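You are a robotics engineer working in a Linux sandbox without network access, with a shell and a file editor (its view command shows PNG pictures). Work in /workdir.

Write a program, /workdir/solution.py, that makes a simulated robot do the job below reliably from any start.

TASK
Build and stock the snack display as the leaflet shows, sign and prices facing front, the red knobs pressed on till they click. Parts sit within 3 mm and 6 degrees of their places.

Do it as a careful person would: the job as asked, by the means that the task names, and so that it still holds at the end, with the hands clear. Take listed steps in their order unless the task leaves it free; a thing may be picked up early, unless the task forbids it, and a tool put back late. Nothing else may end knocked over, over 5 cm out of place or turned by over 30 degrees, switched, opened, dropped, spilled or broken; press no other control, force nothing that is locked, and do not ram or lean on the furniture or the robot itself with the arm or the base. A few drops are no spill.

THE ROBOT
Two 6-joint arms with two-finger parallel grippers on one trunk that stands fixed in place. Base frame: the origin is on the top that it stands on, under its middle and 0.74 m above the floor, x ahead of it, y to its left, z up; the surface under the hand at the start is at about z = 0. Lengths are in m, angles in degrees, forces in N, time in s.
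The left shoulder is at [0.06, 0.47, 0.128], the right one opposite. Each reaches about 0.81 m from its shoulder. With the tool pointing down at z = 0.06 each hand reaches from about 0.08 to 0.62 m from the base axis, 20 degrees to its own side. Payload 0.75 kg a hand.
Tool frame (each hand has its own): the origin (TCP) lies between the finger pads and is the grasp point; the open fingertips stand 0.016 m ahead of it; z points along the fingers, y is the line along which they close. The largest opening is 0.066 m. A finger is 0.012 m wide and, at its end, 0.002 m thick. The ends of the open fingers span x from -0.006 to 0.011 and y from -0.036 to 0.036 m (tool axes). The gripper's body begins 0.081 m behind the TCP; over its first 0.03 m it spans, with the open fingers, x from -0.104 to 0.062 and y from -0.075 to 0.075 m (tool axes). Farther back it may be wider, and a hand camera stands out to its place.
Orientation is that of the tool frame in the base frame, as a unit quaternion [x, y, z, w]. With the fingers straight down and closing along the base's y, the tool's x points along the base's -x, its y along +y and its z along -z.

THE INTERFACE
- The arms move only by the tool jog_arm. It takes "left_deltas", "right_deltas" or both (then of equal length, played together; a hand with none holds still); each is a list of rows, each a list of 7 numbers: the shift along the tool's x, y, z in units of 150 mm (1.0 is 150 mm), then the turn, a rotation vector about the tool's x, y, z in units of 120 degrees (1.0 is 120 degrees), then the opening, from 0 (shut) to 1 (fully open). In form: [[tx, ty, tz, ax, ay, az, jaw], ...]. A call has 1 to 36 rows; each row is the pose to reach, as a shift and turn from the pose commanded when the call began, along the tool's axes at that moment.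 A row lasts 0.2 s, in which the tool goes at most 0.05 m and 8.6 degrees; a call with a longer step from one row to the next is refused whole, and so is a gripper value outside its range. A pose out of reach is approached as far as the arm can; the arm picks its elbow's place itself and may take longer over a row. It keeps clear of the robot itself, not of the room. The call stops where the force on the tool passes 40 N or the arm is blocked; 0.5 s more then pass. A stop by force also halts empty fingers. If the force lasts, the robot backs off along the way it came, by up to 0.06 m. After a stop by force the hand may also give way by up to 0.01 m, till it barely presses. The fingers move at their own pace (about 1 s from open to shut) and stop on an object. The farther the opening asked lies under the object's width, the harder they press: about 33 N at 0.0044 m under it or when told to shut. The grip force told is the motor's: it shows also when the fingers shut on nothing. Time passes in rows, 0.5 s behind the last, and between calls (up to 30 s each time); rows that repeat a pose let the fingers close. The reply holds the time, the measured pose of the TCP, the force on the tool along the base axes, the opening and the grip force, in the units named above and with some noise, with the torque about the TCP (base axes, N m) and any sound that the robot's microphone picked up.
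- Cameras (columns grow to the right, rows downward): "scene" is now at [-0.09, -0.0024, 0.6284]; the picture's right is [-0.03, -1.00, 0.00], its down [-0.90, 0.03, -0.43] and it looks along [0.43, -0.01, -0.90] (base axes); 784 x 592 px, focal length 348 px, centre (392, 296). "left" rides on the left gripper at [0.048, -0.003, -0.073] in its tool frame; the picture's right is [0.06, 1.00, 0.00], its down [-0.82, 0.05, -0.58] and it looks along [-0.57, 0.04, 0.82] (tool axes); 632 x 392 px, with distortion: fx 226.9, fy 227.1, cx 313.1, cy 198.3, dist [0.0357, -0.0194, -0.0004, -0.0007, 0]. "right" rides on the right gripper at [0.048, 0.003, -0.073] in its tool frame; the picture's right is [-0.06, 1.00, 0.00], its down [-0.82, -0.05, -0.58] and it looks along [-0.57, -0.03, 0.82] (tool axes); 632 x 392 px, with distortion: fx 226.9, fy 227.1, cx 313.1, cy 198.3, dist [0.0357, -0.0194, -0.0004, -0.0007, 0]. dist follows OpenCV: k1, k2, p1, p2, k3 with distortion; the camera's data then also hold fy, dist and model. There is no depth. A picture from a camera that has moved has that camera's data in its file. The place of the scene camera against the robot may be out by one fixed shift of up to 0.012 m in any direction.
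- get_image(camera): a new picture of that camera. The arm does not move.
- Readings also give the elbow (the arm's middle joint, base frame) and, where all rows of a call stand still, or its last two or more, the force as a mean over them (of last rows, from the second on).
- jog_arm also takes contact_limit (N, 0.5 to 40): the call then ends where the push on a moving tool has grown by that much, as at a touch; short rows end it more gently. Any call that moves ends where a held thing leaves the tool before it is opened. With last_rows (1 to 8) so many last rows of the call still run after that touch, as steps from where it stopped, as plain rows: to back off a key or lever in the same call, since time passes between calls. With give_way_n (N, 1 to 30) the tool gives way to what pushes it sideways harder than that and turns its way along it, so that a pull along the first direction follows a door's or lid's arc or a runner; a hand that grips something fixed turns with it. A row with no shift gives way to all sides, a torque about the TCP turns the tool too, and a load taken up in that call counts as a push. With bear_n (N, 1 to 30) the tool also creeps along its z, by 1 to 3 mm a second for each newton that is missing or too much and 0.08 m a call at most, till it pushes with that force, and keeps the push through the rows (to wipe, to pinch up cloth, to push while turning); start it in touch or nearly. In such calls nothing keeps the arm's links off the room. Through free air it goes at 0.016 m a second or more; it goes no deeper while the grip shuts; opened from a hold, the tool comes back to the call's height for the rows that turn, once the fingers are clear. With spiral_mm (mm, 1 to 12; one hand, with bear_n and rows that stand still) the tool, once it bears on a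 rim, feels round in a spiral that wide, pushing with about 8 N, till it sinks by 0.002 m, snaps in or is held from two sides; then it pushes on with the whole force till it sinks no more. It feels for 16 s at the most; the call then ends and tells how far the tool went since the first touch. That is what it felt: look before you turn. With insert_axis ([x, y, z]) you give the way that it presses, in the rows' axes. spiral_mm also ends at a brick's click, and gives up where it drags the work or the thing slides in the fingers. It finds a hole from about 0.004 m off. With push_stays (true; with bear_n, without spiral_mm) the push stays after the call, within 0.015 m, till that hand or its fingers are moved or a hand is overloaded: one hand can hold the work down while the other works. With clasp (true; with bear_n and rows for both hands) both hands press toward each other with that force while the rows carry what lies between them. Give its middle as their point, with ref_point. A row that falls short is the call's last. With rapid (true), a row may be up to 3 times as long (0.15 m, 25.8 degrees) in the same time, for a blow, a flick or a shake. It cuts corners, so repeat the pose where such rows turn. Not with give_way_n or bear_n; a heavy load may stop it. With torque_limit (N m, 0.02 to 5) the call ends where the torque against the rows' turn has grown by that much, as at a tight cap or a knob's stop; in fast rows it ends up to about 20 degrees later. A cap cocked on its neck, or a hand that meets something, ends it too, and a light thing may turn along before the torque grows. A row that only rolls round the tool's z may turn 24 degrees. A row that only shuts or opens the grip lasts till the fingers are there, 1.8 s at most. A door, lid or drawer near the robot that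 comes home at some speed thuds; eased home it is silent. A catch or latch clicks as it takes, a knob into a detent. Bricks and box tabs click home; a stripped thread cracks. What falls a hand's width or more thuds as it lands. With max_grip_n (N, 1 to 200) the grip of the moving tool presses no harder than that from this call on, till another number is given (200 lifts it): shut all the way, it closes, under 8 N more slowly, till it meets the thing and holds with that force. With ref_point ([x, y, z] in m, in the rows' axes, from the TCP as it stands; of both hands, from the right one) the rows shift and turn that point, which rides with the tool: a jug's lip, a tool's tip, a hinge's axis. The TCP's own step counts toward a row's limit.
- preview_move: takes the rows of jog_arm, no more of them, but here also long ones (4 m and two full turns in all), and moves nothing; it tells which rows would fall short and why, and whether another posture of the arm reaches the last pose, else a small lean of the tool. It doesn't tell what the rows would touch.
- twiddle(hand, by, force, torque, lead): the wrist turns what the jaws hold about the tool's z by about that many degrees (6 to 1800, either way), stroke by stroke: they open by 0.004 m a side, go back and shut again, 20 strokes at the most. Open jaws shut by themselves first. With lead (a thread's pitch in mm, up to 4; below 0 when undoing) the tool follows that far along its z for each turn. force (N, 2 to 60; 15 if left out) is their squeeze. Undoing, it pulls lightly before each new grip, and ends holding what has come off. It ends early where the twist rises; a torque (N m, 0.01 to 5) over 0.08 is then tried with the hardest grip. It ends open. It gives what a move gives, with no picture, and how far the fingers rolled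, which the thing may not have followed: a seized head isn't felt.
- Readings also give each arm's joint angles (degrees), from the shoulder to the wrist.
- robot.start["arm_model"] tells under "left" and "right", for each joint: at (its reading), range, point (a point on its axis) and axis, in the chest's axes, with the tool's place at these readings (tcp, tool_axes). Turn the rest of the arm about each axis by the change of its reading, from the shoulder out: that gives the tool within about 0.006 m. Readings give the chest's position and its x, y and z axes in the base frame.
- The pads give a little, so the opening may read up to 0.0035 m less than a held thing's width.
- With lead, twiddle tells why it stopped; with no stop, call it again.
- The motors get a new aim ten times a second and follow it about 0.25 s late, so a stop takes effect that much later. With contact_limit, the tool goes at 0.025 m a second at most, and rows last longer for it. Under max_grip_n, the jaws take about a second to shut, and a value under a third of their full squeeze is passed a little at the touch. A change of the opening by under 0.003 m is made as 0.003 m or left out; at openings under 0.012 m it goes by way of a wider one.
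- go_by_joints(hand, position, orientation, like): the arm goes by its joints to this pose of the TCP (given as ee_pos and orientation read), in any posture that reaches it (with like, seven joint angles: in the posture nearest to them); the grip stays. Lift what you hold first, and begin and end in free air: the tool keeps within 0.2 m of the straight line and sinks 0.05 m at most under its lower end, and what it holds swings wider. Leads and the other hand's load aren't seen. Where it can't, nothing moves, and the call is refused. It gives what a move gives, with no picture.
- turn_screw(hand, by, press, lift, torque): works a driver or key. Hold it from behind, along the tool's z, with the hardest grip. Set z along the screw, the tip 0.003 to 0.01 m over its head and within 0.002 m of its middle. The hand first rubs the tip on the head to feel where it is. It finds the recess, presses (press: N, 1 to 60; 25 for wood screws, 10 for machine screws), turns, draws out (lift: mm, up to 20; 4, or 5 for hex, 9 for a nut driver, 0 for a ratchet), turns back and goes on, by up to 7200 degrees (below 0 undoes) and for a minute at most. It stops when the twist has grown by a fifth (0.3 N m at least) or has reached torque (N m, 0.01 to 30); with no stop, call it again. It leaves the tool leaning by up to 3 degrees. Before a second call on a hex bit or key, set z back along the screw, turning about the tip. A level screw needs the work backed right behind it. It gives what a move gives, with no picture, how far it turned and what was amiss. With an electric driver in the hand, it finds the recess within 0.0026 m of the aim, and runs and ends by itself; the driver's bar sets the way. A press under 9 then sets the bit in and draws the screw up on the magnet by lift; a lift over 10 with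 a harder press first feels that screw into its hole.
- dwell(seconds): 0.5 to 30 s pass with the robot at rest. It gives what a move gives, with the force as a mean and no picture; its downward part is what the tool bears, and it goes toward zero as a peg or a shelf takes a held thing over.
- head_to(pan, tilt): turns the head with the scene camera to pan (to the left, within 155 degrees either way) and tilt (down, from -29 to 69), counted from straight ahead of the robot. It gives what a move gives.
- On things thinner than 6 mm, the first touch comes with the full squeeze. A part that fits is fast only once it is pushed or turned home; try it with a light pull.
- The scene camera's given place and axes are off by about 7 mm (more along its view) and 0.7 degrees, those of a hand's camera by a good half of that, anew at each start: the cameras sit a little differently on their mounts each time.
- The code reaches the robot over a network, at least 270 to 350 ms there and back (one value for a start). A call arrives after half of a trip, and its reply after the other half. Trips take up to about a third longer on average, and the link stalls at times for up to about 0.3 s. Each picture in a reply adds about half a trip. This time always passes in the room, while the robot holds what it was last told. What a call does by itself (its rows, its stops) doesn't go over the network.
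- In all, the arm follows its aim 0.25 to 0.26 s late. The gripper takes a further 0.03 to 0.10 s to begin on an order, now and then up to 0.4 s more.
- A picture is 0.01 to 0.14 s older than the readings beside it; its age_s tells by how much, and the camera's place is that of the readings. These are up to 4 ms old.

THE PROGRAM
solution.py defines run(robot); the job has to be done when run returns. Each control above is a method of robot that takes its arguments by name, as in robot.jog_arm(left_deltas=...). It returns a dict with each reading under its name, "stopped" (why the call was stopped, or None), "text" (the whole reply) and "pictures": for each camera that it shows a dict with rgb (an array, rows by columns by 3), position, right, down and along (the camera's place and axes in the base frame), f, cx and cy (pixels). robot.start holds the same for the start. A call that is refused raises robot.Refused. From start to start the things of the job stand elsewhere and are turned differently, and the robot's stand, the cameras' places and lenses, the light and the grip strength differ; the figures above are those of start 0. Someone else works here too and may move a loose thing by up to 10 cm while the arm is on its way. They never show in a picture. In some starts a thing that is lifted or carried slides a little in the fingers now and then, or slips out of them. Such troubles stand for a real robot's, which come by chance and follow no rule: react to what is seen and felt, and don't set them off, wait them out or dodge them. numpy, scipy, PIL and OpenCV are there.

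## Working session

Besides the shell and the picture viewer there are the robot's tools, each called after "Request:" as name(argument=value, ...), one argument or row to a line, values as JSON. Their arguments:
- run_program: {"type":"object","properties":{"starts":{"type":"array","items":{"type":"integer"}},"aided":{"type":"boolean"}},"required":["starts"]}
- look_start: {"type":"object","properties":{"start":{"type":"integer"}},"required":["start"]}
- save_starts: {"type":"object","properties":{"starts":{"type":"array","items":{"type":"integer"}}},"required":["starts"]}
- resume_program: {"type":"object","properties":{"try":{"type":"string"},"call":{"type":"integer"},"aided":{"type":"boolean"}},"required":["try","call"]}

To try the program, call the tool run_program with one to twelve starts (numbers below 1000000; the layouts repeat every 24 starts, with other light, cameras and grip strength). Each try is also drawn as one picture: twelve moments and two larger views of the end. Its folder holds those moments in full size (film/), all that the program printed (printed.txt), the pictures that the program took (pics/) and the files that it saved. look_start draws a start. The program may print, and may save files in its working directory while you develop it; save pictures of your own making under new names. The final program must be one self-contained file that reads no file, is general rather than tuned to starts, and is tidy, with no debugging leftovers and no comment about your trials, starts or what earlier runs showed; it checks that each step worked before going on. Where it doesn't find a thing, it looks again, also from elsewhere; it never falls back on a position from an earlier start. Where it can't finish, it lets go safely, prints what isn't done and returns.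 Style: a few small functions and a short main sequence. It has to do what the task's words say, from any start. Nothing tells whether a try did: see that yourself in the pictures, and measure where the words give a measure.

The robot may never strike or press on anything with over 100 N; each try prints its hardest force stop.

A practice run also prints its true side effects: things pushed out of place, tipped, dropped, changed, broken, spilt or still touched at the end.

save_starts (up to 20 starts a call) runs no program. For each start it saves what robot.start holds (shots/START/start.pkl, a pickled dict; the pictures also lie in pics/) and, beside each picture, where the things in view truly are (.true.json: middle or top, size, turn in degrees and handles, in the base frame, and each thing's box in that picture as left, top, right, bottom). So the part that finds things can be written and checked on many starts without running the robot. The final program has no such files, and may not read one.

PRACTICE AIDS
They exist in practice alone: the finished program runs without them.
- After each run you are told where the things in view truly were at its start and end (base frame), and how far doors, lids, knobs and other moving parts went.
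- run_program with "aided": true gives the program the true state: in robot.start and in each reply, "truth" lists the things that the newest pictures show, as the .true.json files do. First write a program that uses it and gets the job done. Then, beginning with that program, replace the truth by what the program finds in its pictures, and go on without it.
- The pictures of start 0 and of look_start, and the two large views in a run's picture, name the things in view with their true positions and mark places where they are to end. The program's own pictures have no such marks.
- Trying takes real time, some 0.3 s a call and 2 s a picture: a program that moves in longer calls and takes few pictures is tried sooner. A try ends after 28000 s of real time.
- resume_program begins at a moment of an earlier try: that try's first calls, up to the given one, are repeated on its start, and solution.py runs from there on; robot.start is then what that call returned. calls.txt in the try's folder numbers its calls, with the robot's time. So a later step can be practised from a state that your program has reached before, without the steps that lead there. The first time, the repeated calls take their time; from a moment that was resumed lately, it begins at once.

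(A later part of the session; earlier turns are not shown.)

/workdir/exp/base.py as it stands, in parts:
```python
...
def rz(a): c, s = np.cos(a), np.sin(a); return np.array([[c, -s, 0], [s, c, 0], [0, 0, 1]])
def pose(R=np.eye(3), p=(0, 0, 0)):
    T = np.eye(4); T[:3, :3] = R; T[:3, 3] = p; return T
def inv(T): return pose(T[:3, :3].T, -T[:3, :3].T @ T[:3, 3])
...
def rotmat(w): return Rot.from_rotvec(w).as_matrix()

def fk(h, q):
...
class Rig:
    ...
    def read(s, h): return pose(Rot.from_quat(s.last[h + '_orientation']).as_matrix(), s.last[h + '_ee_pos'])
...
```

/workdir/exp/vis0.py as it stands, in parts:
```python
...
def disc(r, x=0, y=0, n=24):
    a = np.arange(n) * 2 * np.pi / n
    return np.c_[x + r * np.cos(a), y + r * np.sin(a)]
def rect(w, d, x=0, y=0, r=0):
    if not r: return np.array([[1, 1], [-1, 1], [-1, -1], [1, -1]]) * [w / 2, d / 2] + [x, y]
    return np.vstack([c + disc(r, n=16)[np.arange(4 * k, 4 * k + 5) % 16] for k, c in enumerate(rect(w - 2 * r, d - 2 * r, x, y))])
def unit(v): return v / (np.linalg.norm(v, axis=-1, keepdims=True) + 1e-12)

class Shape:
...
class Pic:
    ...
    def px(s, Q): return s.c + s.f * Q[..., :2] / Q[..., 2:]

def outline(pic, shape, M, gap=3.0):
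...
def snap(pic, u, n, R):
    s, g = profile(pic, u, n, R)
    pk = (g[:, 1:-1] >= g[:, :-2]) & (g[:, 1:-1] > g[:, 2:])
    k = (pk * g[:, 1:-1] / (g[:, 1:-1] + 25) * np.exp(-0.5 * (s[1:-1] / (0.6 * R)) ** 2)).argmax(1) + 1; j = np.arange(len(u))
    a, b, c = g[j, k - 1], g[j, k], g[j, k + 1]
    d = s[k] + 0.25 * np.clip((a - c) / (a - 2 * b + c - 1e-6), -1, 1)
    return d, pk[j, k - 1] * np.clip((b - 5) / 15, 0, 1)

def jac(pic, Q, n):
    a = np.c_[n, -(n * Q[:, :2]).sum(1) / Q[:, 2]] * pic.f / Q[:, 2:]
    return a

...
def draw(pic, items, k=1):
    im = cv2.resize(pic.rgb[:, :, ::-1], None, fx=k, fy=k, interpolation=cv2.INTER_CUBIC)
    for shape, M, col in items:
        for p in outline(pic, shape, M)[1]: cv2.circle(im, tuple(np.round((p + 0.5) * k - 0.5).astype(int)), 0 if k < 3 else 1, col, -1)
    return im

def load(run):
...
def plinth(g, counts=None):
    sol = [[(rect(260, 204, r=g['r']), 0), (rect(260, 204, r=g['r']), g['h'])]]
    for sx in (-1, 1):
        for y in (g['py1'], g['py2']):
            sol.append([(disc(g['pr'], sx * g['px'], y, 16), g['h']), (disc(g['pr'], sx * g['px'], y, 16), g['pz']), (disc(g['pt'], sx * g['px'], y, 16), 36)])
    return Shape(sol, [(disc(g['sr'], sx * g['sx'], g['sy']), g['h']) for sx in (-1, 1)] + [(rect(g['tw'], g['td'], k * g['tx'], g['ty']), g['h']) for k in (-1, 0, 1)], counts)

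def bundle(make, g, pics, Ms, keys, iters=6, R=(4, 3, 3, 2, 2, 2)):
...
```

View /workdir/v/a.jpg

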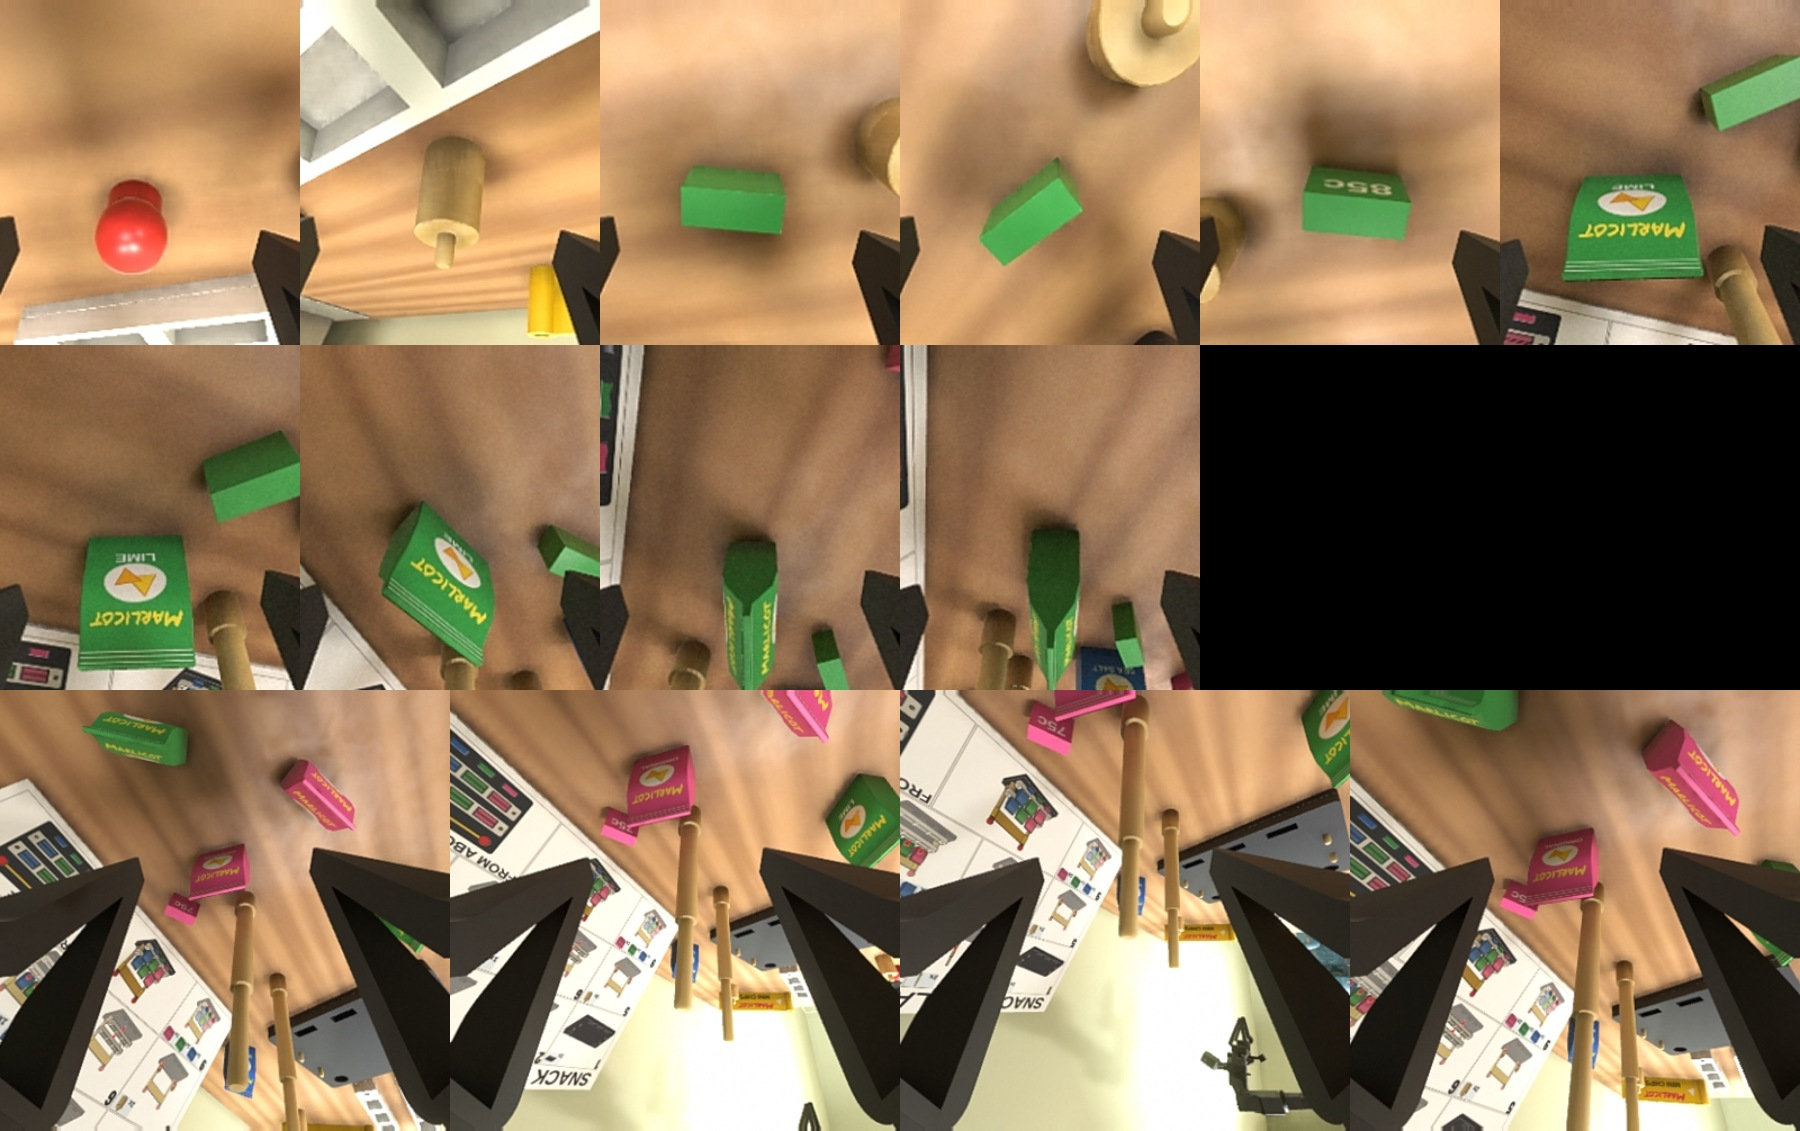

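```bash
cd /workdir
cd exp; cat > t3.py <<'EOF'
from vis0 import *
def lathe(prof,x=0,y=0,n=24): return [(disc(r,x,y,n),z) for r,z in prof]
def shelf(g,c=None): return Shape([[(rect(240,40,r=g['r']),z) for z in (0,24)]],[(disc(g['hr'],s*108,0,16),24) for s in (-1,1)]+[(rect(g['w'],g['d'],k*g['x'],0),24) for k in (-1,0,1)]+[(rect(g['w'],g['d'],k*g['x'],0),g['z']) for k in (0,)][:0],c)
def header(g,c=None): return Shape([lathe([(11,0),(11,55)],s*98) for s in (-1,1)]+[[(rect(180,g['t']),z) for z in (g['z0'],g['z1'])]],[(disc(g['hr'],s*98,0),55) for s in (-1,1)],c)
def riser(g,c=None): return Shape([lathe([(14,0),(14,g['h'])]),lathe([(g['r'],g['h']),(g['r'],g['c']),(g['t'],54)],n=16)],[],c)
def knob(g,c=None): return Shape([lathe([(g['r'],0),(g['r'],g['h'])]),lathe([(g['R']*np.cos(a),32-g['R']+g['R']*np.sin(a)) for a in np.radians(np.arange(-60,90,15).tolist()+[87])])],[],c)
def mast(g,c=None): return Shape([lathe([(12,0),(12,g['h1'])]),lathe([(g['r2'],g['h1']),(g['r2'],g['h2'])]),lathe([(g['r3'],g['h2']),(g['r3'],g['c']),(g['t'],208)])],[],c)
def bag(g,c=None): return Shape([[(rect(52,g['d0']),0),(rect(52,26),g['h1']),(rect(52,g['d2']),g['h2']),(rect(52,g['d3']),g['h3'])],[(rect(52,g['d3']),g['h3']),(rect(52,g['d3']),80)]],[],c)
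def tag(g,c=None): return Shape([[(rect(36,g['d']),0),(rect(36,g['d']),g['h'])]],[],c)
def fitp(p,S,M,sched,M0):
    M=M.copy()
    for R in sched:
        i,u,n=outline(p,S,M); d,w=snap(p,u,n,R)
        Q=S.P[i]@M[:3,:3].T+M[:3,3]; a=jac(p,Q,n); c=Q.mean(0); J=np.c_[a,np.cross(Q-c,a)]; x=np.zeros(6)
        for _ in range(6):
            W=w/(1+((d-J@x)/(0.2*R))**2)**2
            x=np.linalg.solve(J.T@(W[:,None]*J)+np.diag([1e4]*3+[3e4]*3),J.T@(W*d))
        Rm=rotmat(x[3:]); M=pose(Rm,c+x[:3]-Rm@c)@M
    return M,W.mean()
def coarse(p,S,M):
    best=[]
    for dz in (0,-0.006):
        M1=pose(p=[0,0,dz])@M
        i,u,n=outline(p,S,M1); gx=cv2.Sobel(p.im,-1,1,0)/4; gy=cv2.Sobel(p.im,-1,0,1)/4
        D=np.array([(a,b) for a in range(-30,31,1) for b in range(-30,31,1)]); X=np.clip(np.round(u[None]+D[:,None]).astype(int),0,[631,391])
        G=np.linalg.norm(gx[X[...,1],X[...,0]]*n[None,:,:1]+gy[X[...,1],X[...,0]]*n[None,:,1:],axis=2); sc=(G/(G+25)).mean(1)
        z=(S.P[i]@M1[:3,:3].T+M1[:3,3])[:,2].mean()
        for k in np.argsort(-sc)[[0,30]]: best.append(fitp(p,S,pose(p=np.r_[D[k]*z/p.f,0])@M1,(8,6,6,4,3,2),M))
    return max(best,key=lambda b:b[1])
import vis0
jobs=[('006_start5','shelf',shelf,dict(r=4,hr=4.5,w=53,d=27,x=66,z=8),['r','hr','w','d','x'],(0.326,0.402,-88)),
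('006_start5','header',header,dict(t=5,z0=0,z1=55,hr=7),['t','z0','z1','hr'],(0.477,0.261,-113)),
('007_start9','riser',riser,dict(h=40,r=4,c=50,t=2.4),['h','r','c','t'],(0.464,0.318,0)),
('007_start9','knob',knob,dict(r=10,h=10,R=13.5),['r'],(0.237,0.378,0)),
('007_start8','mast',mast,dict(h1=22,r2=9,h2=140,r3=6.5,c=204,t=5),['h1','r2','h2','r3','c','t'],(0.35,-0.276,0)),
('007_start10','bag',bag,dict(d0=25.5,h1=36,h2=56,d2=18,h3=72,d3=3),['d0','h1','d2','h3','d3'],(0.437,-0.34,-69)),
('007_start9','tag',tag,dict(d=14,h=32),['d','h'],(0.169,0.224,73))]
ims=[]
for run,t,make,g,keys,o in jobs:
    P=[p for p in load(run) if p.tag==t]; S=make(g); O=pose(rz(np.radians(o[2])),[o[0],o[1],0])
    R=[coarse(p,S,inv(p.T)@O) for p in P]; print(t,[round(r[1],2) for r in R])
    P=[p for p,r in zip(P,R) if r[1]>0.3]; Ms=[r[0] for r in R if r[1]>0.3]
    g=bundle(make,g,P,Ms,keys,8,(8,6,4,4,3,2,2,2)); S=make(g)
    for j in {'shelf':[1],'header':[1],'riser':[-1],'knob':[-1],'mast':[0,2],'bag':[3,6],'tag':[]}[t]:
        u=outline(P[j],S,Ms[j])[1]; c=(u.min(0)+u.max(0))/2; w=min(130,(u.max(0)-u.min(0)).max()/2+10)
        im=draw(P[j],[(S,Ms[j],(255,0,0))],3); k=200/(3*w)
        ims.append(cv2.warpAffine(im,np.float32([[k,0,200-3*k*c[0]],[0,k,200-3*k*c[1]]]),(400,400)))
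cv2.imwrite('/workdir/v/a.jpg',np.vstack([np.hstack(ims[:4]),np.hstack(ims[4:8])]),[1,93])
F=[p for p in load('007_start9') if p.tag=='finger']; print([p.e['read']['left_width'] for p in F])
cv2.imwrite('/workdir/v/b.jpg',np.hstack([(255*(p.rgb[100:,:,::-1]/255.)**0.45).astype('u1') for p in (F[0],F[4])]))
EOF
python3 t3.py
```

```text
shelf [np.float64(0.37), np.float64(0.12), np.float64(0.72), np.float64(0.18), np.float64(0.66)]
{'r': (4.39, 0.3), 'hr': (4.15, 0.09), 'w': (52.97, 0.09), 'd': (26.6, 0.06), 'x': (66.0, 0.07)}
header [np.float64(0.18), np.float64(0.17), np.float64(0.15), np.float64(0.4), np.float64(0.16)]
{'t': (6.22, 0.07), 'z0': (0.0, 0.91), 'z1': (57.72, 0.38), 'hr': (6.6, 0.09)}Traceback (most recent call last):
  File "/workdir/exp/t3.py", line 45, in <module>
    u=outline(P[j],S,Ms[j])[1]; c=(u.min(0)+u.max(0))/2; w=min(130,(u.max(0)-u.min(0)).max()/2+10)
              ~^^^
IndexError: list index out of range
```

View /workdir/v/a.jpg

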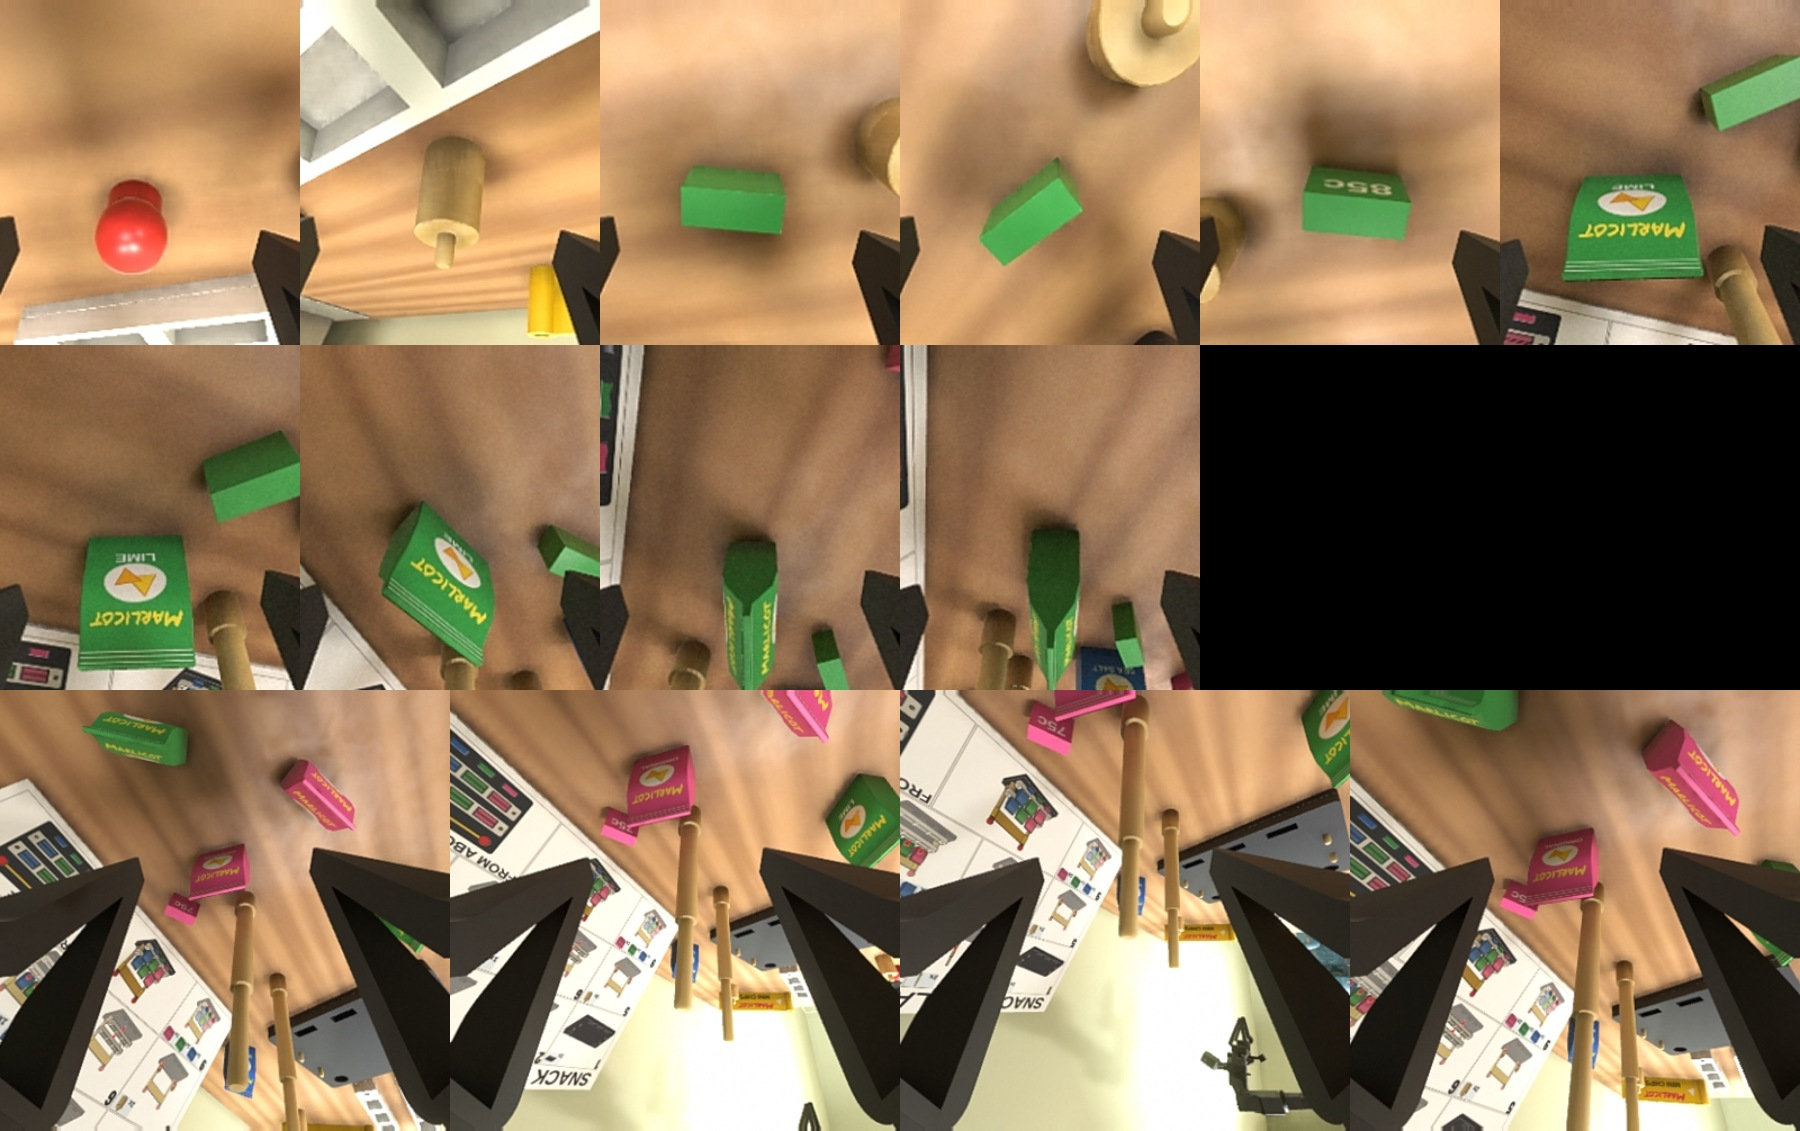

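View /workdir/v/b.jpg

```text
The path /workdir/v/b.jpg does not exist. Please provide a valid path.
```

```bash
cd /workdir/exp; python3 - <<'EOF'
s=open('t3.py').read()
s=s.replace("R=[coarse(p,S,inv(p.T)@O) for p in P]; print(t,[round(r[1],2) for r in R])","R=[go(run,p,S,O) for p in P]; print(t,[round(float(r[1]),2) for r in R])")
s=s.replace("import vis0","""CAL={'006_start5':([6.1,-1.1,2.8],[0,.2,0],[-.2,.1,.1,1,0,2.2]),'007_start9':([3.4,1.2,4.3],[.2,.3,.1],[-.9,.4,-.1,1.1,1.3,.8])}
def go(run,p,S,O):
    if run not in CAL: return coarse(p,S,inv(p.T)@O)
    t,r,dq=CAL[run]; C=fk(p.cam,p.q+np.radians(dq))@inv(fk(p.cam,p.q))@p.T@pose(rotmat(np.radians(r)),np.array(t)/1000)
    return fitp(p,S,inv(C)@O,(8,6,6,4,3,2),None)
""")
s=s.replace("r[1]>0.3","r[1]>0.25").replace("        u=outline(P[j]","        j=min(j,len(P)-1); u=outline(P[j]")
open('t3.py','w').write(s)
EOF
rm ../v/a.jpg; python3 t3.py
```

```text
shelf [0.4, 0.55, 0.43, 0.58, 0.66]
{'r': (4.19, 0.18), 'hr': (4.17, 0.06), 'w': (52.97, 0.06), 'd': (26.87, 0.05), 'x': (65.74, 0.05)}
header [0.36, 0.42, 0.57, 0.27, 0.32]
{'t': (6.29, 0.03), 'z0': (1.32, 0.26), 'z1': (55.1, 0.11), 'hr': (6.53, 0.04)}
riser [0.13, 0.22, 0.36]
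{'h': (40.09, 0.32), 'r': (4.11, 0.11), 'c': (50.1, 0.91), 't': (3.18, 0.79)}
knob [0.67, 0.58, 0.48]
{'r': (10.48, 0.13)}
mast [0.19, 0.16, 0.15, 0.13, 0.15]
{'h1': (22.0, 0.91), 'r2': (9.0, 0.91), 'h2': (140.0, 0.91), 'r3': (6.5, 0.91), 'c': (204.0, 0.91), 't': (5.0, 0.91)}Traceback (most recent call last):
  File "/workdir/exp/t3.py", line 50, in <module>
    j=min(j,len(P)-1); u=outline(P[j],S,Ms[j])[1]; c=(u.min(0)+u.max(0))/2; w=min(130,(u.max(0)-u.min(0)).max()/2+10)
                                 ~^^^
IndexError: list index out of range
```

View /workdir/v/a.jpg

```text
The path /workdir/v/a.jpg does not exist. Please provide a valid path.
```

View /workdir/v/b.jpg

```text
The path /workdir/v/b.jpg does not exist. Please provide a valid path.
```

```bash
cd /workdir/exp; python3 - <<'EOF'
from vis0 import *
out=[]
for p in [p for p in load('007_start8') if p.tag=='mast'][:4]:
    c=np.array([0.35,-0.276,0]); d=unit((p.T[:3,3]-c)*[1,1,0]); s=np.cross([0,0,1],d)
    zs,xs=np.meshgrid(np.arange(-25,235,0.25)/1000,np.arange(-22,22,0.25)/1000)
    Q=(c+xs[...,None]*s+zs[...,None]*[0,0,1]-p.T[:3,3])@p.T[:3,:3]; u=p.px(Q).astype('f4')
    im=cv2.remap(p.rgb[:,:,::-1],u[...,0],u[...,1],cv2.INTER_CUBIC)
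    for k in range(-20,235,10): cv2.line(im,(100+4*k,0),(100+4*k,6),(0,0,0)); cv2.putText(im,str(k),(92+4*k,16),0,0.33,(0,0,255))
    out.append(im)
cv2.imwrite('../v/a.jpg',np.vstack(out))
F=[p for p in load('007_start9') if p.tag=='finger']; print([p.e['read']['left_width'] for p in F])
cv2.imwrite('/workdir/v/b.jpg',np.hstack([(255*(p.rgb[:,:,::-1]/255.)**0.45).astype('u1') for p in (F[0],F[4])]))
EOF
```

```text
[0.0659, 0.0499, 0.033, 0.016, 0.0]
```

View /workdir/v/a.jpg

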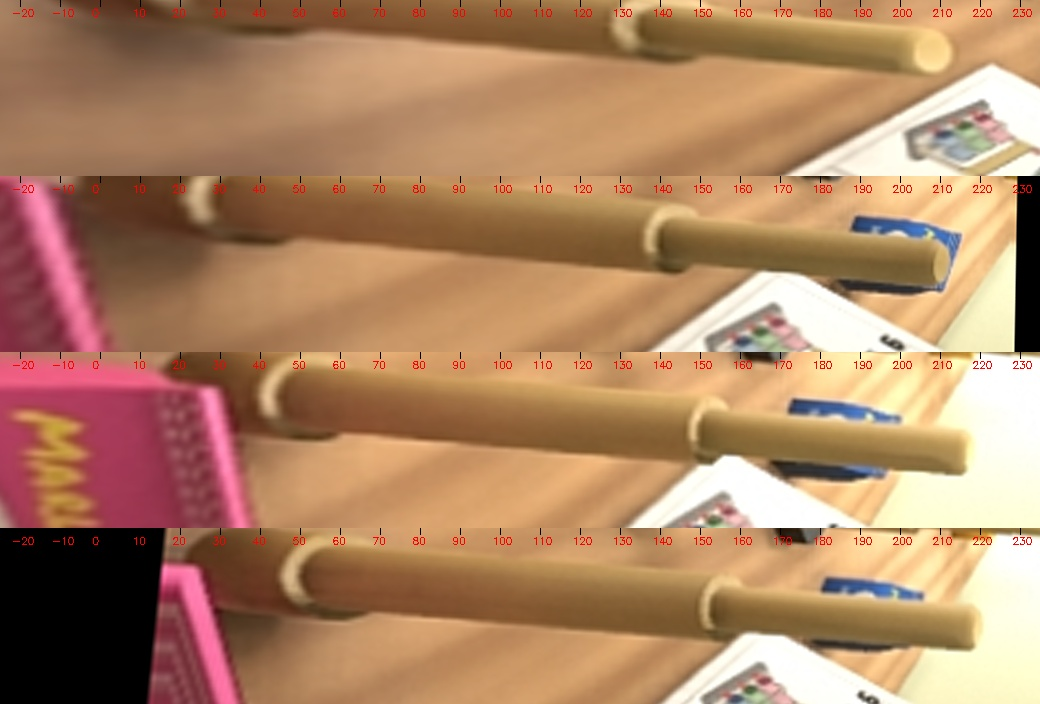

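View /workdir/v/b.jpg

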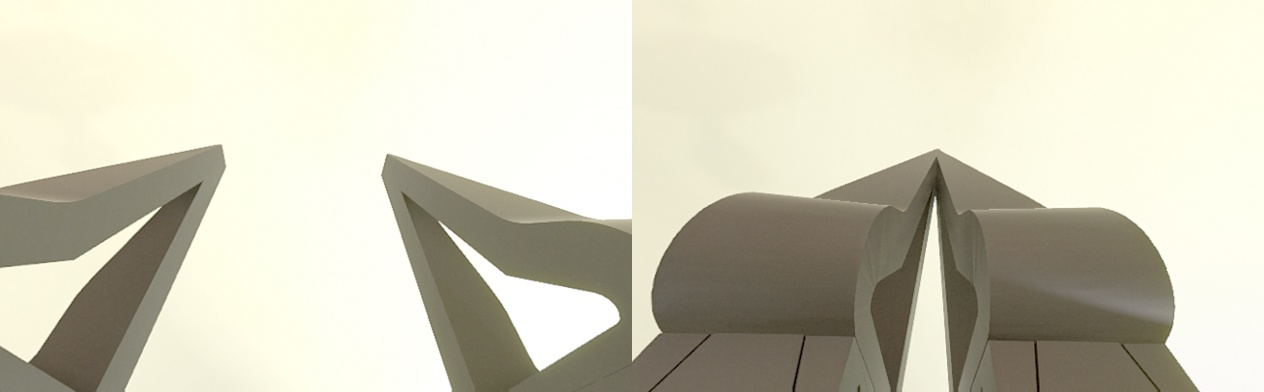

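```bash
cd /workdir/exp; python3 - <<'EOF'
s=open('t3.py').read()
s=s.replace("dict(h1=22,r2=9,h2=140,r3=6.5,c=204,t=5)","dict(h1=25,r2=9,h2=142,r3=6,c=206,t=5)")
s=s.replace("    if run not in CAL: return coarse(p,S,inv(p.T)@O)","""    if run=='007_start8':
        c=np.array([0.35,-0.276,0.208]); d=unit((p.T[:3,3]-c)*[1,1,0]); sd=np.cross([0,0,1],d); R=[]
        for a in (-0.004,0,0.004):
          for b in (-0.008,-0.004,0,0.004,0.008,0.012):
            for t in (-.03,0,.03):
                Rm=rotmat(-d*0.06+sd*t); O1=pose(Rm,c-sd*(0.006+a)+[0,0,b]-Rm@[0,0,0.208]); R.append(fitp(p,S,inv(p.T)@O1,(6,4,3,2),None))
                Rm=rotmat(d*0.06+sd*t); O1=pose(Rm,c-sd*(0.006+a)+[0,0,b]-Rm@[0,0,0.208]); R.append(fitp(p,S,inv(p.T)@O1,(6,4,3,2),None))
        return max(R,key=lambda r:r[1])
    if run not in CAL: return coarse(p,S,inv(p.T)@O)""")
s=s.replace("r[1]>0.25","r[1]>0.2").replace("for run,t,make,g,keys,o in jobs:","for run,t,make,g,keys,o in jobs[3:]:").replace("cv2.imwrite('/workdir/v/a.jpg',np.vstack([np.hstack(ims[:4]),np.hstack(ims[4:8])]),[1,93])","cv2.imwrite('/workdir/v/a.jpg',np.hstack(ims[:5]),[1,93])")
s=s[:s.index("F=[p for p in load('007_start9')")]
open('t3.py','w').write(s)
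EOF
rm ../v/a.jpg; python3 t3.py; python3 - <<'EOF'
from vis0 import *
from scipy.optimize import least_squares
F=[p for p in load('007_start9') if p.tag=='finger']; p=F[0]
X=inv(p.tool)@p.T@pose(rotmat(np.radians([.2,.3,.1])),[.0034,.0012,.0043]); print((inv(p.tool)@p.T).round(4)); print(X.round(4))
def tri(a,b,w=0.033):
    f=lambda x:np.r_[p.px((np.array([x[0],x[3]-w-x[1],x[2]])-X[:3,3])@X[:3,:3])-a,p.px((np.array([x[0],x[3]+w+x[1],x[2]])-X[:3,3])@X[:3,:3])-b]
    r=least_squares(f,[0,0,0,0]); return (r.x*1000).round(1),r.fun.round(1)
for a,b in [((221,145),(387,154)),((226,166),(382,176)),((203,181),(402,191)),((70,202),(515,223)),((75,259),(505,273)),((80,293),(494,298))]: print(tri(a,b))
for a,b in [((120,192),(470,208)),((257,206),(345,210)),((275,212),(330,214)),((20,290),(542,300)),((30,333),(534,343)),((224,337),(360,340)),((264,270),(328,271)),((239,300),(345,300))]: print('shut',tri(a,b,0))
for P in ([0,-.033,-.081],[-.01,-.033,-.03],[-.015,-.033,-.03],[-.02,-.033,-.04],[-.015,-.033,-.02],[-.012,-.033,-.015]): print(P,p.px((np.array(P)-X[:3,3])@X[:3,:3]).round())
for u in ((123,392),(452,392),(97,392),(480,392),(215,146)):
    d=X[:3,:3]@np.r_[(np.array(u)-p.c)/p.f,1]; y=np.sign(u[0]-313)*0.033; print(u,((X[:3,3]+d*(y-X[1,3])/d[1])*1000).round(1))
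EOF
```

```text
knob [0.67, 0.58, 0.48]
{'r': (10.48, 0.13)}
mast [0.43, 0.36, 0.16, 0.2, 0.15]
{'h1': (29.31, 0.6), 'r2': (8.63, 0.13), 'h2': (142.86, 0.6), 'r3': (5.87, 0.12), 'c': (205.79, 0.65), 't': (5.22, 0.19)}
bag [0.35, 0.49, 0.53, 0.49, 0.42, 0.35, 0.3, 0.43]
{'d0': (26.33, 0.3), 'h1': (40.27, 0.47), 'd2': (19.31, 0.21), 'h3': (71.4, 0.08), 'd3': (3.33, 0.05)}
tag [0.76, 0.76, 0.76, 0.48, 0.72, 0.54]
{'d': (13.97, 0.05), 'h': (33.95, 0.67)}
[[ 0.0614 -0.8163 -0.5744  0.0487]
 [ 0.9981  0.0511  0.034  -0.0033]
 [ 0.0016 -0.5754  0.8179 -0.0728]
 [ 0.      0.      0.      1.    ]]
[[ 0.063  -0.8184 -0.5712  0.0454]
 [ 0.998   0.0495  0.0391  0.0003]
 [-0.0037 -0.5725  0.8199 -0.07  ]
 [ 0.      0.      0.      1.    ]]
(array([-123.3,  122.2,  330. ,   -2.4]), array([ 0. , -0.3, -0. ,  0.3]))
(array([ 8.3, -6.2, -0.7,  0.1]), array([-0. ,  0.8,  0. , -0.8]))
(array([-4158.2,  3447.8,  6683. ,   -21.2]), array([ 0. , -0.1, -0. ,  0.1]))
(array([-688.2, 1112.1,  846.1,  -12.5]), array([-0.,  0.,  0., -0.]))
(array([-122.2,  160.1,   62.4,   -2.3]), array([ 0. , -1.1, -0. ,  1.2]))
(array([-1225.1,  1211.6,   715.5,   -30. ]), array([ 0.1, -4.1, -0.1,  4.4]))
shut (array([ 42. ,   4.5, -65.2,   0.2]), array([ 0. , -0.6, -0. ,  0.6]))
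shut (array([ 43.8,   0.5, -67.9,   0.3]), array([ 0. , -0.1, -0. ,  0.1]))
shut (array([ 44.7,   0.1, -69. ,   0.3]), array([ 0. , -0.3, -0. ,  0.3]))
shut (array([ 44.1,   1.7, -69.2,   0.2]), array([ 0.1, -3.4, -0.1,  3.7]))
shut (array([ 39.6,   6. , -67.5,   0.2]), array([ 0. , -1.3, -0. ,  1.4]))
shut (array([ 44.2,   0.3, -69.5,   0.3]), array([ 0. , -0.2, -0. ,  0.2]))
shut (array([ 45. ,   0.1, -69.7,   0.3]), array([ 0. , -0.7, -0. ,  0.7]))
shut (array([ 43.8,   0.4, -69. ,   0.2]), array([ 0.1, -1.7, -0.1,  1.7]))
[0, -0.033, -0.081] [-210.  806.]
[-0.01, -0.033, -0.03] [181. 273.]
[-0.015, -0.033, -0.03] [185. 284.]
[-0.02, -0.033, -0.04] [173. 328.]
[-0.015, -0.033, -0.02] [199. 257.]
[-0.012, -0.033, -0.015] [203. 239.]
(123, 392) [-12.9 -33.  -55.3]
(452, 392) [-12.8  33.  -54.5]
(97, 392) [ -5.5 -33.  -57.2]
(480, 392) [ -3.7  33.  -56.8]
(215, 146) [ 11.6 -33.    8.6]
```

View /workdir/v/a.jpg

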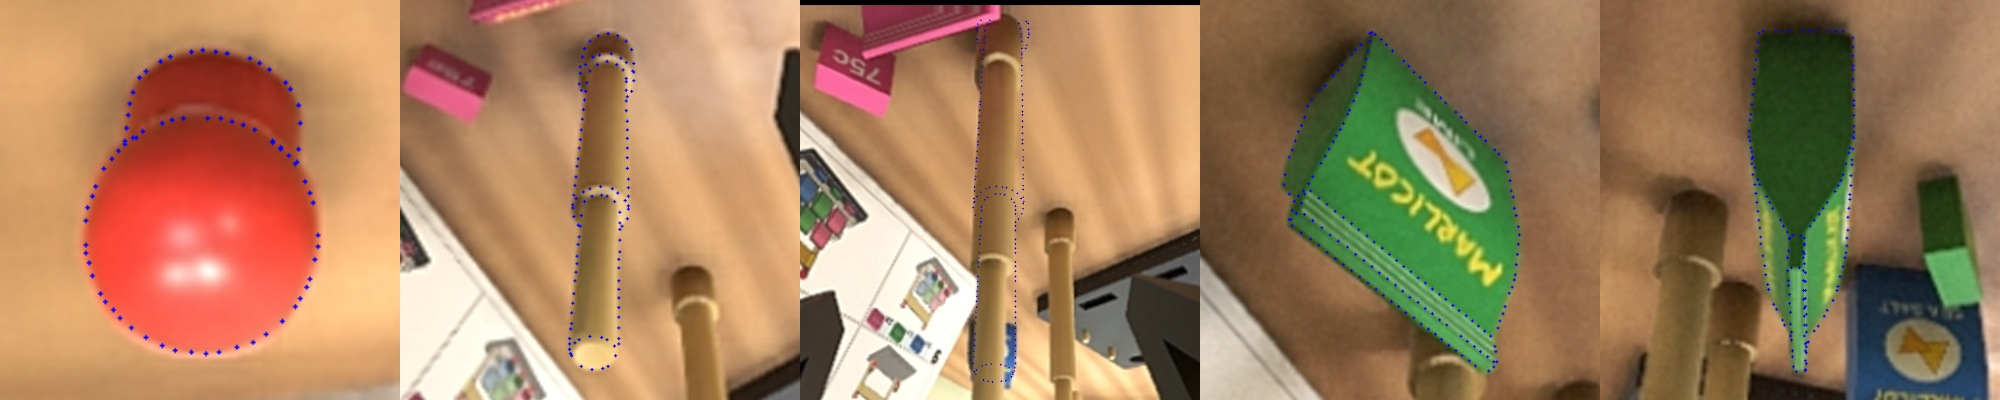

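```bash
cd /workdir
cd exp; cat > t4.py <<'EOF'
from vis0 import *
from scipy.optimize import least_squares
for run,cal in (('007_start9',([.2,.3,.1],[.0034,.0012,.0043])),('007_start8',([0,0,0],[0,0,0]))):
    F=[p for p in load(run) if p.tag=='finger']; p=F[0]; h=p.cam
    X=inv(p.tool)@p.T@pose(rotmat(np.radians(cal[0])),cal[1]); print(run,X[:3,3])
    obs=[]
    for p in F:
        w=p.e['read'][h+'_width']/2; g=p.im.mean(2); m=(g<110).astype('u1')
        C=np.vstack([c[:,0] for c in cv2.findContours(m,cv2.RETR_EXTERNAL,cv2.CHAIN_APPROX_NONE)[0] if len(c)>300]).astype(float)
        C=C[(C[:,0]>6)&(C[:,0]<625)&(C[:,1]<385)]
        gx=cv2.Sobel(g,-1,1,0,ksize=5); gy=cv2.Sobel(g,-1,0,1,ksize=5); n=unit(np.c_[gx[C[:,1].astype(int),C[:,0].astype(int)],gy[C[:,1].astype(int),C[:,0].astype(int)]])
        d,_=snap(p,C,n,2); obs.append((p,w,C+d[:,None]*n,n))
    def pr(p,P): return p.px((P-X[:3,3])@X[:3,:3])
    def model(x): return x[:12].reshape(4,3)/1000
    def segs(x,p,w,s):
        V=model(x).copy(); V[:,1]=s*(V[:,1]+w)+x[12]/1000; U=pr(p,V); return [(U[0],U[1]),(U[0],U[2]),(U[1],U[3])]
    x=np.array([11,1,12, -1,1,12, 22,30,-25, -13,1,-55,0.])
    for thr in (9,6,3,1.5):
        sel=[]
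        for p,w,C,n in obs:
            for s in (-1,1):
                for k,(a,b) in enumerate(segs(x,p,w,s)):
                    if w<0.012 and k!=1: continue
                    t=unit(b-a); l=(C-a)@t/np.linalg.norm(b-a); nn=t[::-1]*[1,-1]
                    ok=(l>0.1)&(l<(0.9 if k!=1 else 0.6))&(abs((C-a)@nn)<thr*(2 if k==1 and thr>5 else 1))&(abs(n@nn)>0.93); sel.append((p,w,s,k,C[ok]))
        def res(x):
            o=[]
            for p,w,s,k,C in sel:
                a,b=segs(x,p,w,s)[k]; o.append((C-a)@(unit(b-a)[::-1]*[1,-1]))
            return np.r_[np.concatenate(o),(x[8]+25)*10,(x[11]+55)*10,(x[1]-x[4])*0.3]
        r=least_squares(res,x,loss='soft_l1'); x=r.x
    print(x[:12].reshape(4,3).round(1),x[12].round(1),np.sqrt((r.fun**2).mean()).round(2),len(r.fun),[len(s[4]) for s in sel])
EOF
python3 t4.py
```

```text
007_start9 [ 0.04541627  0.00028329 -0.0699992 ]
[[ 10.2  -0.1  15.5]
 [ -0.   -0.2  15.2]
 [ 18.2  18.1 -25. ]
 [-26.1   7.2 -55. ]] -0.1 0.32 1789 [19, 74, 194, 17, 61, 186, 18, 66, 193, 18, 57, 187, 19, 57, 192, 18, 51, 188, 49, 44, 41, 37]
007_start8 [ 0.04666681  0.00334635 -0.07307086]
[[ 10.4   0.1  19.7]
 [ -0.1   0.   19.4]
 [ 19.3  19.3 -25. ]
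 [-26.9   7.5 -55. ]] 0.7 0.32 1699 [18, 11, 182, 18, 70, 184, 18, 61, 183, 18, 62, 185, 18, 54, 184, 18, 54, 184, 48, 47, 40, 39]
```

```bash
cd /workdir
cd exp; cat > t5.py <<'EOF'
from vis0 import *
import pickle
out=[]
for s in (0,8,12,23):
    p=pickle.load(open(f'../shots/{s}/start.pkl','rb'))['pictures']['scene']; im=cv2.GaussianBlur(p['rgb'].astype('f4'),(0,0),0.8)+4
    L=np.log(im); a=L[...,0]-L[...,1]; b=L[...,1]-L[...,2]
    t=(a>0.15)&(a<0.6)&(b>0.2)&(b<0.8); a0,b0=np.median(a[t]),np.median(b[t]); print(s,a0,b0,np.polyfit(b[t],a[t],1))
    f=(a/a0-b/b0)
    v=np.clip(128-f*200,0,255).astype('u1'); v=np.where(b>0.6*b0,v,0)
    out.append(np.hstack([p['rgb'][130:480,80:700,::-1],np.dstack([v]*3)[130:480,80:700]]))
cv2.imwrite('../v/a.jpg',np.vstack(out[:3]))
EOF
python3 t5.py
```

```text
0 0.23130059 0.3270402 [0.44856323 0.08600373]
8 0.24921179 0.3351984 [0.43086162 0.10806493]
12 0.3070314 0.38818884 [0.45154134 0.12810821]
23 0.33220816 0.42766547 [0.58368887 0.07164362]
```

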